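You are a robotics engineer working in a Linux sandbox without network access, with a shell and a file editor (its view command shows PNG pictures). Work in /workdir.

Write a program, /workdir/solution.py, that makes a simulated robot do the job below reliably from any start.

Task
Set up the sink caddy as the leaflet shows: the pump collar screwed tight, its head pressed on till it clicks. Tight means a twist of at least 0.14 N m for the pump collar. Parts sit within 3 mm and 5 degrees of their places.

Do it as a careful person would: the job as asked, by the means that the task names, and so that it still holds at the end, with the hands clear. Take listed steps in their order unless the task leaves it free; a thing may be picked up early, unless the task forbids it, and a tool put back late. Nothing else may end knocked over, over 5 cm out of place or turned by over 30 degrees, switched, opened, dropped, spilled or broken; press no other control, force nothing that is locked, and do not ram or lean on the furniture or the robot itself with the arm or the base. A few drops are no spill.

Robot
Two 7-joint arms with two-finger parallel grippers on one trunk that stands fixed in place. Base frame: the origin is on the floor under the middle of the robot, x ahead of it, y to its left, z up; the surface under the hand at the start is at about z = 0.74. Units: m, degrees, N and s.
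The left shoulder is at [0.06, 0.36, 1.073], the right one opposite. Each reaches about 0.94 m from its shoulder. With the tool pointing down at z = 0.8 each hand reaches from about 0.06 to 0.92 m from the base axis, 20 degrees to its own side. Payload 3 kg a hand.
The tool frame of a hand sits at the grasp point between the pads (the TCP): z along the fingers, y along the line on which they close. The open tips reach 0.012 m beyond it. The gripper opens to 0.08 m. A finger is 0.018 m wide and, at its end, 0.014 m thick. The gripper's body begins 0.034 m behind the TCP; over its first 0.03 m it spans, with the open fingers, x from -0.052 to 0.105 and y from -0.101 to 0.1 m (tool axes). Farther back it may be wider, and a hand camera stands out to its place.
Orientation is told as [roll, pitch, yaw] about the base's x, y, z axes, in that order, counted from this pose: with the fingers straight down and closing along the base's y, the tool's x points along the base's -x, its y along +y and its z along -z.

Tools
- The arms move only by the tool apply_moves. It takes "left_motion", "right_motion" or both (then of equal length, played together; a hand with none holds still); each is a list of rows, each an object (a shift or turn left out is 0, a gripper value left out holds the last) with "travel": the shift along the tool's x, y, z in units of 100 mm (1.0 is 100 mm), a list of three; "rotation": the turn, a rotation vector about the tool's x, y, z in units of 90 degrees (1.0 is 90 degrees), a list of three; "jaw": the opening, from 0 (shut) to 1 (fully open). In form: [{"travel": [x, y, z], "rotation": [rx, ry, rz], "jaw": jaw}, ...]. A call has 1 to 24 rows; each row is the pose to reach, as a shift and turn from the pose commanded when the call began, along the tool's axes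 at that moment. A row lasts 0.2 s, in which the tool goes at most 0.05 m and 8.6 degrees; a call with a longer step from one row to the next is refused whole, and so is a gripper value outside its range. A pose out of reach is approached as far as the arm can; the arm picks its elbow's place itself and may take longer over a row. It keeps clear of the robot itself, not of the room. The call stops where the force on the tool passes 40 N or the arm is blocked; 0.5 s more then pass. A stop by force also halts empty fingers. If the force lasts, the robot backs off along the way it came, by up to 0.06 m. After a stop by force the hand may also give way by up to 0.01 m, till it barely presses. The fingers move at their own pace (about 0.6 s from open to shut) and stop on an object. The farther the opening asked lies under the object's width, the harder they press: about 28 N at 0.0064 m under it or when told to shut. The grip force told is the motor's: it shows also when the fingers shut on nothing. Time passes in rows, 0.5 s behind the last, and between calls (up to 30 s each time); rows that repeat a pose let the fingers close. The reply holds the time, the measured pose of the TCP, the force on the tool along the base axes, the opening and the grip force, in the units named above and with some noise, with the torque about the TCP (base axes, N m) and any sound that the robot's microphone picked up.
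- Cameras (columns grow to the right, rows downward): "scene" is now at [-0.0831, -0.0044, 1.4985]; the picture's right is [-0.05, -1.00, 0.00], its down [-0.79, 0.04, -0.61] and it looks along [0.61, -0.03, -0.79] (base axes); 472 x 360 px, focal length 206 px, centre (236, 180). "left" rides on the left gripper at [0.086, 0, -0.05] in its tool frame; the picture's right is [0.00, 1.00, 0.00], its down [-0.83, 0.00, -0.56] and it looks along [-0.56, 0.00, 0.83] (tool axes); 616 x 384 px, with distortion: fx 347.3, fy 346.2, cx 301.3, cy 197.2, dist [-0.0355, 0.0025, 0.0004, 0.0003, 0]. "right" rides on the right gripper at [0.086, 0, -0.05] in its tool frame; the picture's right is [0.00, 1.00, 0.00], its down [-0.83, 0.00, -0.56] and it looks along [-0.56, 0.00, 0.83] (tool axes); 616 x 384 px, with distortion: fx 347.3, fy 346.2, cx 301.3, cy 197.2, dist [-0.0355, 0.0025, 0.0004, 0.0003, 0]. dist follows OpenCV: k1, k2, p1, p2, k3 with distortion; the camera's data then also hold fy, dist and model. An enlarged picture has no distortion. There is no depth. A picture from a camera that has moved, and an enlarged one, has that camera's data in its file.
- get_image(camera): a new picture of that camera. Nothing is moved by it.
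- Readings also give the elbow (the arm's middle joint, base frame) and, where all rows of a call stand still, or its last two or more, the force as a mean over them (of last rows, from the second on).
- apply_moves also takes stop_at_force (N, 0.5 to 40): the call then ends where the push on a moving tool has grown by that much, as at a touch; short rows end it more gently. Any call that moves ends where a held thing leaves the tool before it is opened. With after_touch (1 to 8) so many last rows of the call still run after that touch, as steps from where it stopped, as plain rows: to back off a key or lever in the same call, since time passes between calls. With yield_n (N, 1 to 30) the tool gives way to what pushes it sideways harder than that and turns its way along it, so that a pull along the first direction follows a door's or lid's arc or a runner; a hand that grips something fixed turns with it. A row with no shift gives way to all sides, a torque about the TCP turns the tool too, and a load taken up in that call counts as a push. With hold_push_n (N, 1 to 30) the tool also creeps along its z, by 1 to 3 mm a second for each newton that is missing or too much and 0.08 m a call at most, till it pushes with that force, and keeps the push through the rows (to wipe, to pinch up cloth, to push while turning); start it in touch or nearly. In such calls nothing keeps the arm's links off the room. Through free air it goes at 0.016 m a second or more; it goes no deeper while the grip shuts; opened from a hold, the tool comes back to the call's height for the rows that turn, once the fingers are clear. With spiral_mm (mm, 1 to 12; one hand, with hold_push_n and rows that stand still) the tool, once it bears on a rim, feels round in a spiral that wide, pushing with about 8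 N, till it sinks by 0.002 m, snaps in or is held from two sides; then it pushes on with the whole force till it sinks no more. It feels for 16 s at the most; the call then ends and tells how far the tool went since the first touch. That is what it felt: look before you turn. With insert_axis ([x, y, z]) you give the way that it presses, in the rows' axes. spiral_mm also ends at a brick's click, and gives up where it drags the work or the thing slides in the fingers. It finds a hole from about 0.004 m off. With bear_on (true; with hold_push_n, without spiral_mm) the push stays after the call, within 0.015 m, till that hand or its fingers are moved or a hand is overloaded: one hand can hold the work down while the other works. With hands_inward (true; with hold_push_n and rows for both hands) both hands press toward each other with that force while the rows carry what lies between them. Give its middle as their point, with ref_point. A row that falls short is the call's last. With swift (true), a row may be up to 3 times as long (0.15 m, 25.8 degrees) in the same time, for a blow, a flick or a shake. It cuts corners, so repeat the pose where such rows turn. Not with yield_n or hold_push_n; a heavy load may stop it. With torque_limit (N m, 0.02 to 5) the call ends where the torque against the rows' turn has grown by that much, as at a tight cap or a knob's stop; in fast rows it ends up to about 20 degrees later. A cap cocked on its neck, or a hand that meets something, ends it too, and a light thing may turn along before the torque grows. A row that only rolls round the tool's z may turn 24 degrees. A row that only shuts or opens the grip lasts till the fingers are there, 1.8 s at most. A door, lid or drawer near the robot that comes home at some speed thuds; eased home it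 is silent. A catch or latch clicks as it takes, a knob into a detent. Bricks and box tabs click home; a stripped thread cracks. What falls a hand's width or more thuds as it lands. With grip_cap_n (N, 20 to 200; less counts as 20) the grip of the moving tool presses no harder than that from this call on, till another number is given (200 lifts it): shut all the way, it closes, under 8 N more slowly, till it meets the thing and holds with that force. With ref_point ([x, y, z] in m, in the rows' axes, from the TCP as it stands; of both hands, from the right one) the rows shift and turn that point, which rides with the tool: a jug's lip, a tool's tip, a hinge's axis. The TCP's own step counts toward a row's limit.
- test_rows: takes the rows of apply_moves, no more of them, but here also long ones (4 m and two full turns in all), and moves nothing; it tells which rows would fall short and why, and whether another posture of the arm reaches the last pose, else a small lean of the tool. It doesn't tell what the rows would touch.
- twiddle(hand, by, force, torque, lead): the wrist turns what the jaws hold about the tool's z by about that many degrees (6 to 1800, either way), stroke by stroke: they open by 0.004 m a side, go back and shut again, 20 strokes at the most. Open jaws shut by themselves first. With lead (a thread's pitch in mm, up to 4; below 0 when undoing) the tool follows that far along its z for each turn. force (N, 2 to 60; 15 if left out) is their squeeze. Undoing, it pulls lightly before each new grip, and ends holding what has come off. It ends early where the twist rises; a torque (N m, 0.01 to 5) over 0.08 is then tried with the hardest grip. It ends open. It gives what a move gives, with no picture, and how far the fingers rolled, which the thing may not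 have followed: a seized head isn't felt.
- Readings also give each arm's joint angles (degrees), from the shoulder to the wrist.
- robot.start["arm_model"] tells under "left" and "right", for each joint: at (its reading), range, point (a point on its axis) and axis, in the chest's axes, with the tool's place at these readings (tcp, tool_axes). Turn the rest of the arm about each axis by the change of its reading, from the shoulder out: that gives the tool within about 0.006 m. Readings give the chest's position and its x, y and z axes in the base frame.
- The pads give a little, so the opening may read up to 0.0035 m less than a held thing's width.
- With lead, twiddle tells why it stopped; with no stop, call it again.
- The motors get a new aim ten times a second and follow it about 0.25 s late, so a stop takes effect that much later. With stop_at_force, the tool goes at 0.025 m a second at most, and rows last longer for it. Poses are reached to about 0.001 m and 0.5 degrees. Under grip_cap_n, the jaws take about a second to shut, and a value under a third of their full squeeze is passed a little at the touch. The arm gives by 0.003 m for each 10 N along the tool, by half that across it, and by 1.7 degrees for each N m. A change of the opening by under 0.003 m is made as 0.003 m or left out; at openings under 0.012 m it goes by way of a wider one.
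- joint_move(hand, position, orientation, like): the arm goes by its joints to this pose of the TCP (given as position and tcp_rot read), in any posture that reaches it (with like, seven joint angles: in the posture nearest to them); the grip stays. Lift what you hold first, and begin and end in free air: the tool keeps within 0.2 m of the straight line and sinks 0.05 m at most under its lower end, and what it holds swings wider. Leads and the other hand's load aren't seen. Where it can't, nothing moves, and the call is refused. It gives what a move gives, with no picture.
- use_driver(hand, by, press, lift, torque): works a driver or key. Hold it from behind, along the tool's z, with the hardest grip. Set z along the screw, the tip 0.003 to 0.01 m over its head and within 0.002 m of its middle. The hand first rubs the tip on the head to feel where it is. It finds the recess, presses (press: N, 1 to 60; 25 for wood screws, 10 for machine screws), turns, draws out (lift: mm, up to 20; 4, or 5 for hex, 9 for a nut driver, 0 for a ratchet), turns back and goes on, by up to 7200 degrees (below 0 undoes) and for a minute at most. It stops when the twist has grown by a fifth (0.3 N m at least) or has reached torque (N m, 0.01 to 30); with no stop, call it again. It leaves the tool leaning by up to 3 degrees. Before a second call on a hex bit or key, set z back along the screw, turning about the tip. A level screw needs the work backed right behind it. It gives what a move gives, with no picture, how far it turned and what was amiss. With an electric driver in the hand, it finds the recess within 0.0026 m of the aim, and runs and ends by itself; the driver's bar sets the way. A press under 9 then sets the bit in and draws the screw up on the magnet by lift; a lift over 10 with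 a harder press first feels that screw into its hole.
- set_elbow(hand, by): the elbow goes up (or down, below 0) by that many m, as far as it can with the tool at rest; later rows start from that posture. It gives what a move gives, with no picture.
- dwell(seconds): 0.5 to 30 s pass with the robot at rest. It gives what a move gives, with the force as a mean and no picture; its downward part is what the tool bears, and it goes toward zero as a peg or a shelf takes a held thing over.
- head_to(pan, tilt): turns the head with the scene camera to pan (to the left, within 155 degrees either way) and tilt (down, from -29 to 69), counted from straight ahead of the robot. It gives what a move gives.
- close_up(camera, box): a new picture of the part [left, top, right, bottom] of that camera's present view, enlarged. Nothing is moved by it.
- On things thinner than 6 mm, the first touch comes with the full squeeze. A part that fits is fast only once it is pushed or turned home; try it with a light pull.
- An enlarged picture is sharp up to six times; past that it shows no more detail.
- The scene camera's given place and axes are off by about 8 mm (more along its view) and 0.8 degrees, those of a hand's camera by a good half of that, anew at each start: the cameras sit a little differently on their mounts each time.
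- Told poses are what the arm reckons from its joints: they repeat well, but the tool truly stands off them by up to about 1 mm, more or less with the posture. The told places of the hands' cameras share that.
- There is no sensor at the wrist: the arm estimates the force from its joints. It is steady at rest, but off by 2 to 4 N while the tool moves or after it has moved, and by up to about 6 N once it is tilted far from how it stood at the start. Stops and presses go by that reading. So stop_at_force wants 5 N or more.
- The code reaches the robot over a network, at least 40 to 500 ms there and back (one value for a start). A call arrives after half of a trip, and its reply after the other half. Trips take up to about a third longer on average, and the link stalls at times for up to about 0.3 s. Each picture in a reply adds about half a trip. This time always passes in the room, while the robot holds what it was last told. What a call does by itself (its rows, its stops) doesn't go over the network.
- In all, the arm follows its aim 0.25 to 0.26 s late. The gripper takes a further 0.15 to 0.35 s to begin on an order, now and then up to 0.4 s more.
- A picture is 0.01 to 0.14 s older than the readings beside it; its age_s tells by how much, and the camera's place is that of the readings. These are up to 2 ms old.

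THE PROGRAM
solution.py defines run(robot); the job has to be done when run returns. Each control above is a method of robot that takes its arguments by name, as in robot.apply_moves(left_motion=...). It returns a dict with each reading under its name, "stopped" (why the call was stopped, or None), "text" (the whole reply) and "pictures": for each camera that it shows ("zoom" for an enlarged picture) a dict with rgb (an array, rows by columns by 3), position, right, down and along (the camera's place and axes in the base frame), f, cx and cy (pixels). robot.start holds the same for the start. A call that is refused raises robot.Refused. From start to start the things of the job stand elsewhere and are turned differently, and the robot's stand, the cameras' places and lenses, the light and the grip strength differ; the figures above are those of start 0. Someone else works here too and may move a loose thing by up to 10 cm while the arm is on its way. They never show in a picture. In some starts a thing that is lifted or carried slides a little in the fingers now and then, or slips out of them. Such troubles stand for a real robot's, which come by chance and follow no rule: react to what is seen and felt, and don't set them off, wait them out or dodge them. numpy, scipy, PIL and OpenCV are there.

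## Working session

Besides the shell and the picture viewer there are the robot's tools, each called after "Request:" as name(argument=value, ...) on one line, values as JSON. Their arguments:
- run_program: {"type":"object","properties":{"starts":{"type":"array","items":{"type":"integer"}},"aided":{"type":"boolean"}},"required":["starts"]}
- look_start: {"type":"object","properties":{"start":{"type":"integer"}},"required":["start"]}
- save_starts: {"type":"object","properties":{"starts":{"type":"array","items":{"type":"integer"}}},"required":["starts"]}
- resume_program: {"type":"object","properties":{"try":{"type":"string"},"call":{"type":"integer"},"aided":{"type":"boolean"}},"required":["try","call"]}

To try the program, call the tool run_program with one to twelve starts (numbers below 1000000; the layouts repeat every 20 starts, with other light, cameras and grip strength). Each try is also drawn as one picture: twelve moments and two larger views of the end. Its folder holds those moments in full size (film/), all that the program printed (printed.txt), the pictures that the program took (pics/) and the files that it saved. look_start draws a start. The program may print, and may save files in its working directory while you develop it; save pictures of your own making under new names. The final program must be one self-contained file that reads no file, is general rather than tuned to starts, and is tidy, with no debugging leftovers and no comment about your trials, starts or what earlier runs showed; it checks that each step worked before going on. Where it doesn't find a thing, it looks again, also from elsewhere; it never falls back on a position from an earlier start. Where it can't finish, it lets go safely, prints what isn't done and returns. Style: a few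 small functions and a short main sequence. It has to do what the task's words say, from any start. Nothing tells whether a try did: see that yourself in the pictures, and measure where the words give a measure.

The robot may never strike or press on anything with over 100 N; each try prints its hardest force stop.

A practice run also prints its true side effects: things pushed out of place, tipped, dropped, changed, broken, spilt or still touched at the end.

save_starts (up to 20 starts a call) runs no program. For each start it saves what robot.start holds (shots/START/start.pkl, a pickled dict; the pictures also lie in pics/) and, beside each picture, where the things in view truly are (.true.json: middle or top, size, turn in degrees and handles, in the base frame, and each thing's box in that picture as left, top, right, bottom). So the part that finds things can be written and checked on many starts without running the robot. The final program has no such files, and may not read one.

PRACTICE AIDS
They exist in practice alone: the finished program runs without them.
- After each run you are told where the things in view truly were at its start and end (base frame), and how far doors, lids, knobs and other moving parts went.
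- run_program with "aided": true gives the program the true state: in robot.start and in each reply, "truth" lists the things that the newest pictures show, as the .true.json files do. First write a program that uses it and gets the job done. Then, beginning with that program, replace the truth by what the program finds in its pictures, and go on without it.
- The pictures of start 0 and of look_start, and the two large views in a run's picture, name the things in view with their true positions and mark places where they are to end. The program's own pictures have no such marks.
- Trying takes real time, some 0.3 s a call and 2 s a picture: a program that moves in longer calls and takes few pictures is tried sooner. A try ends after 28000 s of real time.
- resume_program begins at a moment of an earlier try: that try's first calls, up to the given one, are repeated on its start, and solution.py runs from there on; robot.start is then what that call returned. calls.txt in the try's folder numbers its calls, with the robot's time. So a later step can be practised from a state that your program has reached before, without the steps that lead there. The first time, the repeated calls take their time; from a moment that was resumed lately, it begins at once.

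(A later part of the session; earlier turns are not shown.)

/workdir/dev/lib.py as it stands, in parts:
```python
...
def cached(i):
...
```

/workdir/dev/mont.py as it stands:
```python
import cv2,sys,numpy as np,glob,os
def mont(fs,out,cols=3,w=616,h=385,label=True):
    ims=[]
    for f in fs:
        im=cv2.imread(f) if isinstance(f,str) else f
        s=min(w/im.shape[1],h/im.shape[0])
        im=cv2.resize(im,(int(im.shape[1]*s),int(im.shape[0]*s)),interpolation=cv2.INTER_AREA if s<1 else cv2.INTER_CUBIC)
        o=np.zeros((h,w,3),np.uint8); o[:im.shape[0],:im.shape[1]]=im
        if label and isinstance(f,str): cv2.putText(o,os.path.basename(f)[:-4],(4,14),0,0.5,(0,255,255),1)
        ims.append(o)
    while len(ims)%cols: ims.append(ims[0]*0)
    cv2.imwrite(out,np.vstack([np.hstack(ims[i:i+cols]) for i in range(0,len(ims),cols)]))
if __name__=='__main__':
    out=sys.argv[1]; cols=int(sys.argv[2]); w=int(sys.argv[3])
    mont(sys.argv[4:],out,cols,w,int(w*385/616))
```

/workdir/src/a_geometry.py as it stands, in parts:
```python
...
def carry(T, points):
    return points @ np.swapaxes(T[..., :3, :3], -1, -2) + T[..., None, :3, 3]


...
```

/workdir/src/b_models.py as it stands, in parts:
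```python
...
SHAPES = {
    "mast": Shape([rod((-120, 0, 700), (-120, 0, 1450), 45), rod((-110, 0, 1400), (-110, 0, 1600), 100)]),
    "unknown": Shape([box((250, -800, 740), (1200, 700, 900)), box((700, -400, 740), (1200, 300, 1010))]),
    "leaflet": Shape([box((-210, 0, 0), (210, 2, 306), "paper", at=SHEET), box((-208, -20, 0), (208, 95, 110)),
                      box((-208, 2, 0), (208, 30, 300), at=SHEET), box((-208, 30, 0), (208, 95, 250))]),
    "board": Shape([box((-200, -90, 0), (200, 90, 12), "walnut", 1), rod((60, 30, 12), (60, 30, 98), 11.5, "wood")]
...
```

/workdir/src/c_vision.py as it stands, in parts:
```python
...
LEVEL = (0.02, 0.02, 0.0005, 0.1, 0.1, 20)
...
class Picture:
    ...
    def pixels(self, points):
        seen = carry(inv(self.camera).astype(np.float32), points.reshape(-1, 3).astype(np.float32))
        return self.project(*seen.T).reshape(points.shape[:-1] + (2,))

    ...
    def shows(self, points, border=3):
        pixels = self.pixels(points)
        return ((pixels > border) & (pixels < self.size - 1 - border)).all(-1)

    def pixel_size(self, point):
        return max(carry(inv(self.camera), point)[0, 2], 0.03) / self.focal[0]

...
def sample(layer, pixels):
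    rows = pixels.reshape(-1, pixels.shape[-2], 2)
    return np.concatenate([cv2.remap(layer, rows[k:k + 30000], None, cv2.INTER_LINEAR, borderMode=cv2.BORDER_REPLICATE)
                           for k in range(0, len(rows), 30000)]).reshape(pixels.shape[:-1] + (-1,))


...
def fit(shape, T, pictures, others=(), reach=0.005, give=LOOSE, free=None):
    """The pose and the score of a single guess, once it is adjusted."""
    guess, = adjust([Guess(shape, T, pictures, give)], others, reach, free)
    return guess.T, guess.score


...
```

```bash
cd /workdir && for d in runs/012_start{0,6}; do echo $d; grep -E "PLAN|short|miss|rel " $d/log.txt | cut -c1-100; done | head -70; grep -rh "the co" runs/00[3-8]*/printed.txt | head -2 | cut -c1-500
```

```text
runs/012_start0
 113.3 #55 PLAN bottle right cost 0.7 w 50 tilt 0/0 final 3s
 165.5 #72 miss [-0.5, -0.39, -21.96] 1.3649
 170.5 #78 miss [-0.1, 0.7, 0.3] 1.36
 175.2 #84 miss [0.51, -0.3, 0.0] 0.7653
 179.9 #90 miss [-0.37, -0.32, 0.36] 0.7718
 184.5 #96 miss [-0.02, 1.02, -0.3] 1.8882
 191.6 #100 short bottle 0.0003
 198.5 #111 rel bottle [-80.6, -11.6, 14.3] [-0.4, -0.3, -179.8]
 207.0 #114 PLAN collar left cost 4.7 w 14 tilt 21/15 [0.401, -0.2653] 11s
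 252.0 #136 PLAN collar right cost 2.3 w 33 tilt 45/45 final 8s
 284.6 #153 miss [-0.91, 0.11, -22.29] 1.8177
 289.6 #159 miss [0.12, 0.26, -0.28] 0.6482
 294.2 #165 miss [0.1, 0.3, -0.47] 0.6104
 298.6 #171 miss [0.17, -0.77, 0.39] 0.9816
 303.2 #177 miss [-0.85, 0.31, 0.5] 1.0791
 313.5 #181 short collar 0.0018
 320.3 #191 rel collar [-80.9, -11.8, 106.9] [-0.3, 0.0, -32.1]
 406.1 #215 rel collar [-80.6, -11.0, 101.3] [0.5, -0.4, -32.2]
 417.5 #219 PLAN head right cost 3.8 w 25 tilt 26/45 final 1s
 443.8 #237 miss [-1.16, 1.23, -22.41] 1.9453
 449.1 #244 miss [0.86, -0.59, -0.5] 1.2941
 454.0 #251 miss [0.75, -0.99, -0.61] 1.5297
 459.3 #258 miss [1.05, -0.51, 1.41] 1.9899
 464.7 #265 miss [0.53, -0.8, -4.52] 1.4453
 471.5 #269 short head 0.0022
 482.7 #281 rel head [-77.0, -7.0, 128.8] [-2.9, 0.4, -0.2]
 490.8 #284 PLAN grid right cost 1.4 w 3 tilt 0/0 final 0s
 527.6 #315 miss [-0.57, 2.14, -21.16] 2.4735
 534.0 #322 miss [0.75, 0.23, -0.22] 0.9854
 540.2 #329 miss [-0.86, 0.11, 0.38] 0.9607
 545.8 #336 miss [0.25, -0.08, 0.17] 0.5457
 551.7 #343 miss [0.24, -0.46, -0.72] 0.6749
 560.0 #347 short grid -0.001
 566.8 #358 rel grid [-0.5, -12.0, 13.3] [-0.9, -0.5, -179.9]
 579.9 #362 PLAN scourer left cost 1.2 w 30 tilt 15/15 [0.401, -0.35] 1s
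 615.0 #384 PLAN scourer right cost 0.8 w 68 tilt 15/15 final 0s
 640.0 #403 miss [-0.45, 1.81, -23.11] 4.0956
 645.7 #410 miss [0.07, -0.53, 2.05] 2.6467
 651.1 #417 miss [-0.1, -1.7, 1.34] 2.3746
 656.5 #424 miss [-0.22, -0.4, 1.51] 0.8928
 662.2 #431 miss [-0.94, 3.98, 0.71] 5.3403
 668.0 #434 short scourer 0.0302
 671.6 #441 miss [0.1, -1.72, 5.48] 2.7345
 677.1 #448 miss [-0.12, 3.55, 1.07] 4.3033
 682.6 #455 miss [0.17, 3.23, 2.01] 4.3156
 688.5 #462 miss [-0.97, 3.9, 2.8] 5.4552
 694.2 #469 miss [-1.47, 4.28, 1.42] 5.5679
 703.1 #473 short scourer -0.0034
 709.9 #484 rel scourer [-0.7, -13.4, 16.4] [0.9, -0.0, 2.6]
 722.3 #489 PLAN cup right cost 0.7 w 54 tilt 0/0 final 3s
runs/012_start6
 121.0 #57 PLAN bottle left cost 0.6 w 50 tilt 0/0 final 3s
 178.3 #75 miss [0.32, -0.28, -20.78] 1.4236
 183.5 #81 miss [-0.1, 0.13, -0.39] 0.6998
 188.2 #87 miss [0.39, 0.12, 0.26] 0.7844
 192.9 #93 miss [-0.53, -0.28, 0.29] 0.8282
 197.7 #99 miss [0.34, 0.19, -0.27] 0.6495
 201.6 #101 short bottle 0.0197
 205.0 #107 miss [-0.0, 0.11, -0.65] 0.2776
 208.2 #108 short bottle 0.0194
 215.3 #119 rel bottle [-80.1, -12.5, 31.7] [-1.1, -0.4, 0.2]
 225.9 #123 PLAN collar left cost 5.6 w 14 tilt 44/45 final 12s
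 264.3 #140 miss [0.82, 0.19, -21.08] 1.1557
 268.9 #146 miss [-0.37, -0.06, 0.03] 1.1006
 273.8 #152 miss [-0.18, -0.43, -0.09] 0.6207
 278.5 #158 miss [0.65, -0.14, 0.03] 0.8813
 283.3 #164 miss [-0.77, -0.29, 0.21] 1.1115
 293.4 #168 short collar -0.0037
 300.5 #179 rel collar [-80.5, -11.6, 123.7] [0.5, -0.1, 44.8]
stopped (left hand): the arm was blocked (forearm on something outside); the commanded pose is now the measured one dict_keys(['stopped', 'text', 't', 'left_position', 'left_tcp_rot', 'left_force', 'left_moment', 'left_gripper_width', 'left_finger_force', 'left_joint angles', 'left_elbow', 'right_position', 'right_tcp_rot', 'right_force', 'right_moment', 'right_gripper_width', 'right_finger_force', 'right_joint angles', 'right_elbow', 'the left forearm leant on something, up to 51 N', 'chest pos
stopped (left hand): the arm was blocked (forearm on something outside); the commanded pose is now the measured one dict_keys(['stopped', 'text', 't', 'left_position', 'left_tcp_rot', 'left_force', 'left_moment', 'left_gripper_width', 'left_finger_force', 'left_joint angles', 'left_elbow', 'right_position', 'right_tcp_rot', 'right_force', 'right_moment', 'right_gripper_width', 'right_finger_force', 'right_joint angles', 'right_elbow', 'the left forearm leant on something, up to 37 N', 'chest pos
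```

```bash
cd /workdir && export OPENBLAS_NUM_THREADS=1 && cat > dev/t30.py <<'E'
from lib import *
xs,ys=np.meshgrid(np.arange(-132,132,0.2),np.arange(72,-72,-0.2)); G=np.stack([xs,ys,0*xs+34],-1).reshape(-1,3)/1000
acc=0;n=0;ed=0
for i in range(0,20):
    try: Ps,tr,T=cached(i)
    except Exception as e: print(i,e); continue
    S=[P for P in Ps if P.tag=='sink caddy']
    T,s=fit(SHAPES['caddy'],T,S,reach=0.003,give=LEVEL)
    if s<0.45: print(i,'skip',s); continue
    for P in S:
        pts=carry(T,G); px=P.pixels(pts).reshape(xs.shape+(2,)); m=P.shows(pts).reshape(xs.shape)
        im=sample(P.log,px).mean(-1); im=im-np.median(im[m])
        g=np.hypot(cv2.Sobel(im,-1,1,0),cv2.Sobel(im,-1,0,1))
        acc=acc+im*m; ed=ed+np.minimum(g,1)*m; n=n+m
    print(i,round(s,2),len(S),round(1000*S[0].pixel_size(T[:3,3]),2),end='; ')
A=acc/np.maximum(n,1); E=ed/np.maximum(n,1); np.savez('/tmp/caddy.npz',A=A,E=E)
cv2.imwrite('/workdir/m.png',np.vstack([np.clip(128+A*150,0,255),np.clip(E*600,0,255)]).astype(np.uint8))
E
cd dev && timeout 550 python3 t30.py
```

```text
0 0.84 6 0.6; 1 0.8 6 0.62; 2 0.85 6 0.61; 3 0.83 6 0.62; 4 0.85 6 0.61; 5 0.84 6 0.63; 6 0.77 6 0.61; 7 0.82 6 0.61; 8 0.84 6 0.61; 9 0.85 6 0.62; 10 0.85 6 0.6; 11 0.79 6 0.63; 12 0.85 6 0.6; 13 0.84 6 0.59; 14 0.78 5 0.62; 15 0.81 6 0.62; 16 0.83 6 0.63; 17 0.83 6 0.61; 18 0.77 6 0.62; 19 0.8 6 0.59; 
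```

View /workdir/m.png

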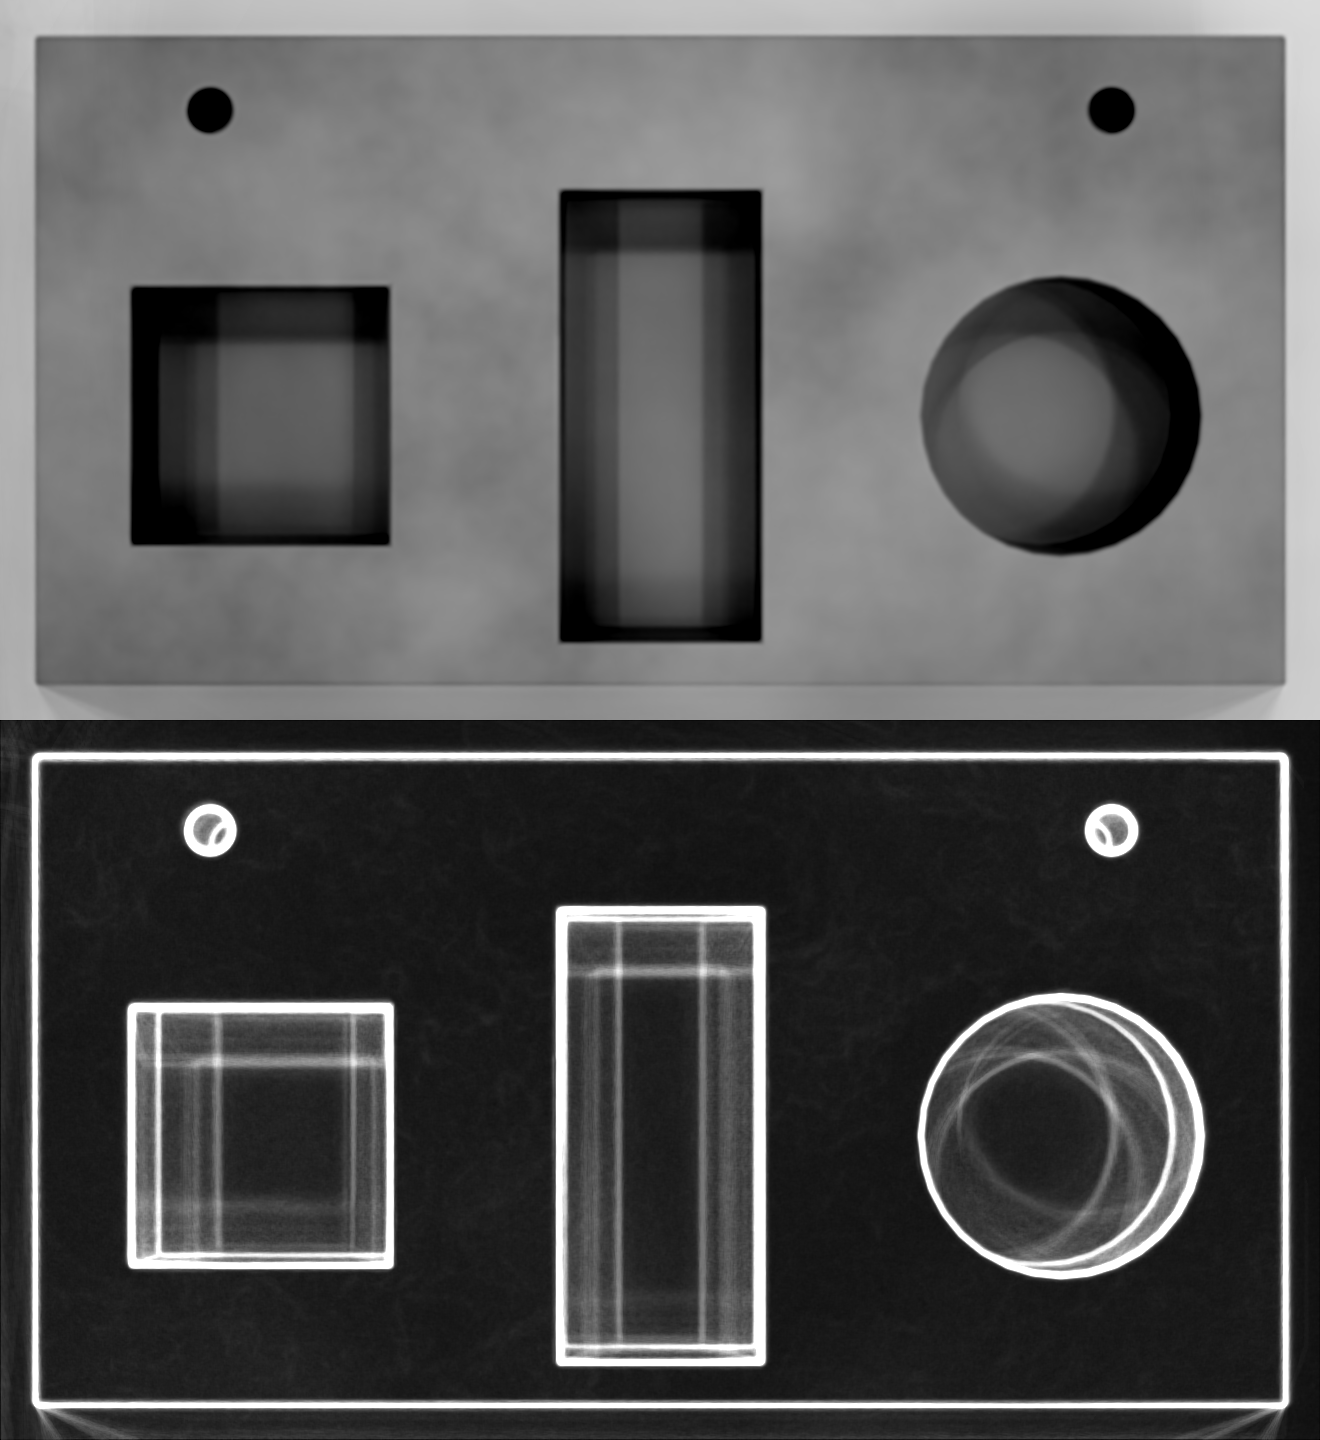

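```bash
cd /workdir && cat > /tmp/a.py <<'E'
import numpy as np
A=np.load('/tmp/caddy.npz')['A']; xs=np.arange(-132,132,0.2); ys=np.arange(72,-72,-0.2)
def e(prof,ax,c):
    g=np.abs(np.gradient(np.exp(prof))); k=np.flatnonzero(np.abs(ax-c)<1.6); w=np.maximum(g[k]-0.4*g[k].max(),0); return round(float((ax[k]*w).sum()/w.sum()),2)
row=lambda y,h=2:A[np.abs(ys-y)<h].mean(0); col=lambda x,h=2:A[:,np.abs(xs-x)<h].mean(1)
print('row -11',[e(row(-11),xs,c) for c in(-125,-106,-54,-20.3,20.3,52,108,125)])
print('col -80',[e(col(-80),ys,c) for c in(65,15,-37,-65)]);print('col 0',[e(col(0),ys,c) for c in(65,34,-56.4,-65)]);print('col 80',[e(col(80),ys,c) for c in(65,17,-39,-65)])
print('holes x',[e(row(50,.5),xs,c) for c in(-94.4,-85.6,85.6,94.4)],'y',[e(col(x,.5),ys,c) for x in(-90,90) for c in(54.4,45.6)])
E
python3 /tmp/a.py
```

```text
row -11 [-125.11, -105.98, -53.86, -20.29, 20.38, 52.06, 108.07, 125.1]
col -80 [65.03, 14.93, -37.14, -65.08]
col 0 [65.08, 34.22, -56.51, -65.08]
col 80 [65.07, 16.8, -39.06, -65.09]
holes x [-94.61, -85.49, 85.57, 94.78] y [54.58, 45.47, 54.61, 45.46]
```

```bash
cd /workdir && cat > solution.py <<'E'
import numpy as np, pickle
from scipy.spatial.transform import Rotation as R
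def run(robot):
    out={}
    def P(r): return np.r_[np.array(r['left_position'])*1000,r['left_tcp_rot']]
    def go(*pts,**k):
        r=robot.apply_moves(left_motion=[dict(travel=[-p[0]/100,p[1]/100,-p[2]/100],rotation=[0,0,-(p[3] if len(p)>3 else 0)/90]) for p in pts],**k); return P(r),r
    r=robot.joint_move(hand='left',position=[0.55,0.0,1.02],orientation=[0,0,0])
    cmd=np.array([550,0,1020,0,0,0.]); f=open('log.txt','w')
    def step(tag,*pts,**k):
        p,r=go(*pts,**k); cmd[:3]+=pts[-1][:3]; cmd[5]+=pts[-1][3] if len(pts[-1])>3 else 0
        print(tag,pts[-1],'err',np.round(p-cmd,1).tolist(),'F',r['left_force'],'t',r['t'],file=f,flush=True)
    print(P(r)-cmd,file=f)
    for k in range(3): step('up',(0,0,5)); step('dn',(0,0,-5))
    for k in range(2): step('still',(0,0,0))
    for ax in (0,1):
        for s in (1,1,1,1,-1,-1,-1,-1,1): step('lat',tuple((0.4*s*np.eye(3)[ax]).tolist()))
    for ax in (0,1):
        for s in (1,1,1,-1,-1,-1,1):
            d=(0.4*s*np.eye(3)[ax]).tolist(); step('peck',(d[0],d[1],4),(d[0],d[1],4),(d[0],d[1],2),(d[0],d[1],0))
    for ax in (0,1):
        for s in (1,1,-1,-1,1):
            d=(0.4*s*np.eye(3)[ax]).tolist(); step('side',(d[0]+3,d[1]+3,4,1),(d[0]+3,d[1]+3,4,1),(d[0],d[1],2),(d[0],d[1],0))
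    for s in (1,1,1,-1,-1,-1): step('yaw',(0,0,0,0.2*s))
    for k in range(4): step('slow',(0,0,-2),(0,0,-4),stop_at_force=8)
    r=robot.dwell(seconds=3); print(np.round(P(r)-cmd,1),file=f); print(r['text'],file=f)
E
```

```text
(no output)
```

Request:
run_program(starts=[1])

```text
start 1: the program ran to its end; ended at 68 s after 62 calls; force stops 0; side effects: none; picture: runs/013_start1/film.png
truly, at the start (base frame, m): sink caddy middle [0.648, -0.238, 0.757], turned -98.0 degrees; cloth rail middle [0.72, 0.237, 0.822], turned -9.0 degrees; drip grid middle [0.656, 0.34, 0.773], turned 180.0 degrees; pink scourer middle [0.623, 0.267, 0.797], turned -99.0 degrees; brush cup middle [0.494, 0.007, 0.759], turned -2.0 degrees; palm brush middle [0.649, 0.04, 0.79], turned -178.0 degrees; amber bottle middle [0.521, 0.249, 0.794], turned -28.0 degrees; pump collar middle [0.746, -0.252, 0.756], turned -119.0 degrees; pump head middle [0.705, 0.033, 0.763], turned 171.0 degrees; caddy parts board middle [0.638, 0.169, 0.789], turned -99.0 degrees
truly, at the end (base frame, m): sink caddy middle [0.648, -0.238, 0.757], turned -98.0 degrees; cloth rail middle [0.72, 0.237, 0.822], turned -9.0 degrees; drip grid middle [0.656, 0.34, 0.773], turned 180.0 degrees; pink scourer middle [0.623, 0.267, 0.797], turned -99.0 degrees; brush cup middle [0.494, 0.007, 0.759], turned -2.0 degrees; palm brush middle [0.649, 0.04, 0.79], turned -178.0 degrees; amber bottle middle [0.521, 0.249, 0.794], turned -28.0 degrees; pump collar middle [0.746, -0.252, 0.756], turned -119.0 degrees; pump head middle [0.705, 0.033, 0.763], turned 171.0 degrees; caddy parts board middle [0.638, 0.169, 0.789], turned -99.0 degrees; caddy leaflet middle [0.939,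 -0.056, 0.873], turned -89.0 degrees
```

```bash
cd /workdir && sed -E 's/ F \[.*//' runs/013_start1/log.txt | cut -c1-900
```

```text
[-0.7 -0.4 -0.2  0.1  0.  -0.1]
up (0, 0, 5) err [-0.1, -0.1, 0.5, 0.0, 0.0, 0.0]
dn (0, 0, -5) err [0.1, 0.0, 0.2, 0.0, 0.0, 0.0]
up (0, 0, 5) err [0.0, 0.0, 0.6, 0.0, 0.0, 0.0]
dn (0, 0, -5) err [0.0, -0.0, 0.1, 0.0, 0.0, 0.0]
up (0, 0, 5) err [-0.1, 0.3, 0.0, 0.0, 0.0, 0.0]
dn (0, 0, -5) err [-0.2, -0.1, -0.1, 0.0, 0.0, 0.0]
still (0, 0, 0) err [-0.2, -0.1, 0.1, 0.0, 0.0, 0.0]
still (0, 0, 0) err [-0.2, -0.1, 0.1, 0.0, 0.0, 0.0]
lat (0.4, 0.0, 0.0) err [-0.6, -0.1, 0.1, 0.0, 0.0, 0.0]
lat (0.4, 0.0, 0.0) err [0.1, 0.1, 0.0, 0.0, 0.0, 0.0]
lat (0.4, 0.0, 0.0) err [-0.4, 0.1, -0.1, 0.0, 0.0, 0.0]
lat (0.4, 0.0, 0.0) err [0.2, 0.1, 0.1, 0.0, 0.0, 0.0]
lat (-0.4, -0.0, -0.0) err [-0.4, 0.1, -0.1, 0.0, 0.0, 0.0]
lat (-0.4, -0.0, -0.0) err [0.1, 0.1, 0.1, 0.0, 0.0, 0.0]
lat (-0.4, -0.0, -0.0) err [0.5, 0.1, 0.0, 0.0, 0.0, 0.0]
lat (-0.4, -0.0, -0.0) err [-0.4, -0.0, -0.1, 0.0, 0.0, 0.0]
lat (0.4, 0.0, 0.0) err [-0.7, 0.1, -0.1, 0.0, 0.0, 0.0]
lat (0.0, 0.4, 0.0) err [-0.7, -0.3, -0.1, 0.0, 0.0, 0.0]
lat (0.0, 0.4, 0.0) err [-0.6, 0.4, -0.1, 0.0, 0.0, 0.0]
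lat (0.0, 0.4, 0.0) err [-0.7, -0.0, -0.1, 0.0, 0.0, 0.0]
lat (0.0, 0.4, 0.0) err [-0.7, -0.4, -0.1, 0.0, 0.0, 0.0]
lat (-0.0, -0.4, -0.0) err [-0.7, -0.0, -0.1, 0.0, 0.0, 0.0]
lat (-0.0, -0.4, -0.0) err [-0.7, 0.4, -0.1, 0.0, 0.0, 0.0]
lat (-0.0, -0.4, -0.0) err [-0.7, 0.8, -0.1, 0.0, 0.0, 0.0]
lat (-0.0, -0.4, -0.0) err [0.5, -0.1, 0.0, 0.0, 0.0, 0.0]
lat (0.0, 0.4, 0.0) err [0.5, -0.4, 0.0, 0.0, 0.0, 0.0]
peck (0.4, 0.0, 0) err [0.0, -0.4, 0.5, 0.0, 0.0, 0.0]
peck (0.4, 0.0, 0) err [-0.4, -0.5, 0.2, 0.0, 0.0, 0.0]
peck (0.4, 0.0, 0) err [-0.1, 0.1, -0.2, 0.0, 0.0, 0.0]
peck (-0.4, -0.0, 0) err [0.1, 0.1, -0.2, 0.0, 0.0, 0.0]
peck (-0.4, -0.0, 0) err [-0.1, -0.0, 0.0, 0.0, 0.0, 0.0]
peck (-0.4, -0.0, 0) err [0.5, 0.1, 0.3, 0.0, 0.0, 0.0]
peck (0.4, 0.0, 0) err [-0.4, -0.0, 0.0, 0.0, 0.0, 0.0]
peck (0.0, 0.4, 0) err [-0.3, -0.5, 0.2, 0.0, 0.0, 0.0]
peck (0.0, 0.4, 0) err [-0.3, 0.2, 0.0, 0.0, 0.0, 0.0]
peck (0.0, 0.4, 0) err [-0.6, -0.2, -0.1, 0.0, 0.0, 0.0]
peck (-0.0, -0.4, 0) err [0.1, 0.1, -0.2, 0.0, 0.0, 0.0]
peck (-0.0, -0.4, 0) err [0.0, 0.4, 0.2, 0.0, 0.0, 0.0]
peck (-0.0, -0.4, 0) err [-0.1, -0.6, 0.0, 0.0, 0.0, 0.0]
peck (0.0, 0.4, 0) err [-0.1, 0.1, 0.3, 0.0, 0.0, 0.0]
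side (0.4, 0.0, 0) err [0.2, -0.2, -0.3, 0.0, 0.0, 0.0]
side (0.4, 0.0, 0) err [0.3, -0.1, -0.3, -0.1, 0.0, 0.0]
side (-0.4, -0.0, 0) err [0.3, -0.1, 0.1, -0.1, 0.0, 0.0]
side (-0.4, -0.0, 0) err [0.1, -0.1, 0.1, -0.1, 0.0, 0.0]
side (0.4, 0.0, 0) err [0.0, -0.2, 0.1, -0.1, 0.0, -0.1]
side (0.0, 0.4, 0) err [-0.4, 0.1, 0.0, -0.1, 0.0, -0.1]
side (0.0, 0.4, 0) err [0.1, 0.2, -0.1, -0.1, 0.1, -0.1]
side (-0.0, -0.4, 0) err [-0.3, 0.4, -0.2, -0.1, 0.1, 0.0]
side (-0.0, -0.4, 0) err [0.0, 0.1, -0.1, -0.1, 0.1, 0.0]
side (0.0, 0.4, 0) err [-0.3, -0.3, -0.2, -0.1, 0.1, 0.0]
yaw (0, 0, 0, 0.2) err [-0.2, -0.3, -0.1, -0.1, 0.1, -0.2]
yaw (0, 0, 0, 0.2) err [-0.3, -0.3, -0.1, -0.1, 0.1, 0.1]
yaw (0, 0, 0, 0.2) err [-0.3, -0.3, -0.1, -0.1, 0.1, -0.1]
yaw (0, 0, 0, -0.2) err [-0.3, -0.3, -0.1, -0.1, 0.1, 0.1]
yaw (0, 0, 0, -0.2) err [-0.3, -0.3, -0.1, -0.1, 0.1, 0.3]
yaw (0, 0, 0, -0.2) err [-0.2, -0.3, -0.1, -0.1, 0.1, -0.0]
slow (0, 0, -4) err [-0.2, -0.1, 0.2, -0.1, 0.1, -0.0]
slow (0, 0, -4) err [-0.3, -0.2, -0.3, -0.1, 0.1, -0.0]
slow (0, 0, -4) err [0.0, -0.5, 0.5, -0.1, 0.1, -0.0]
slow (0, 0, -4) err [-0.1, -0.3, 0.0, -0.1, 0.1, -0.0]
[-0.1 -0.4  0.2 -0.1  0.1 -0. ]
t: 68.0
left_position: [0.5511, 0.0008, 1.0042]
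left_tcp_rot: [-0.1, 0.1, 0.0]
left_force: [1.2, -1.5, -0.3]
left_mean force: [1.17, -1.67, -0.2]
left_moment: [0.09, 0.03, 0.07]
left_gripper_width: 0.08
left_finger_force: 0.0
left_joint angles: [30.9, 14.1, 5.6, 110.2, -1.4, 55.7, 37.1]
left_elbow: [0.19, 0.273, 1.359]
right_position: [0.5578, -0.2319, 1.0936]
right_tcp_rot: [0.0, -0.1, 0.0]
right_force: [-1.7, 1.4, 0.4]
right_mean force: [-1.68, 1.45, 0.38]
right_moment: [-0.18, -0.29, 0.0]
right_gripper_width: 0.08
right_finger_force: 0.0
right_joint angles: [8.3, -6.7, 5.9, 123.0, 0.8, 63.7, 13.9]
right_elbow: [0.1028, -0.345, 1.3959]
chest position: [0.0001, 0.0001, 1.0731]
chest axes: [[1.0, 0.0, 0.0], [0.0, 1.0, 0.0], [0.0, 0.0, 1.0]]
head pan, tilt: [-2.0, 47.3]
```

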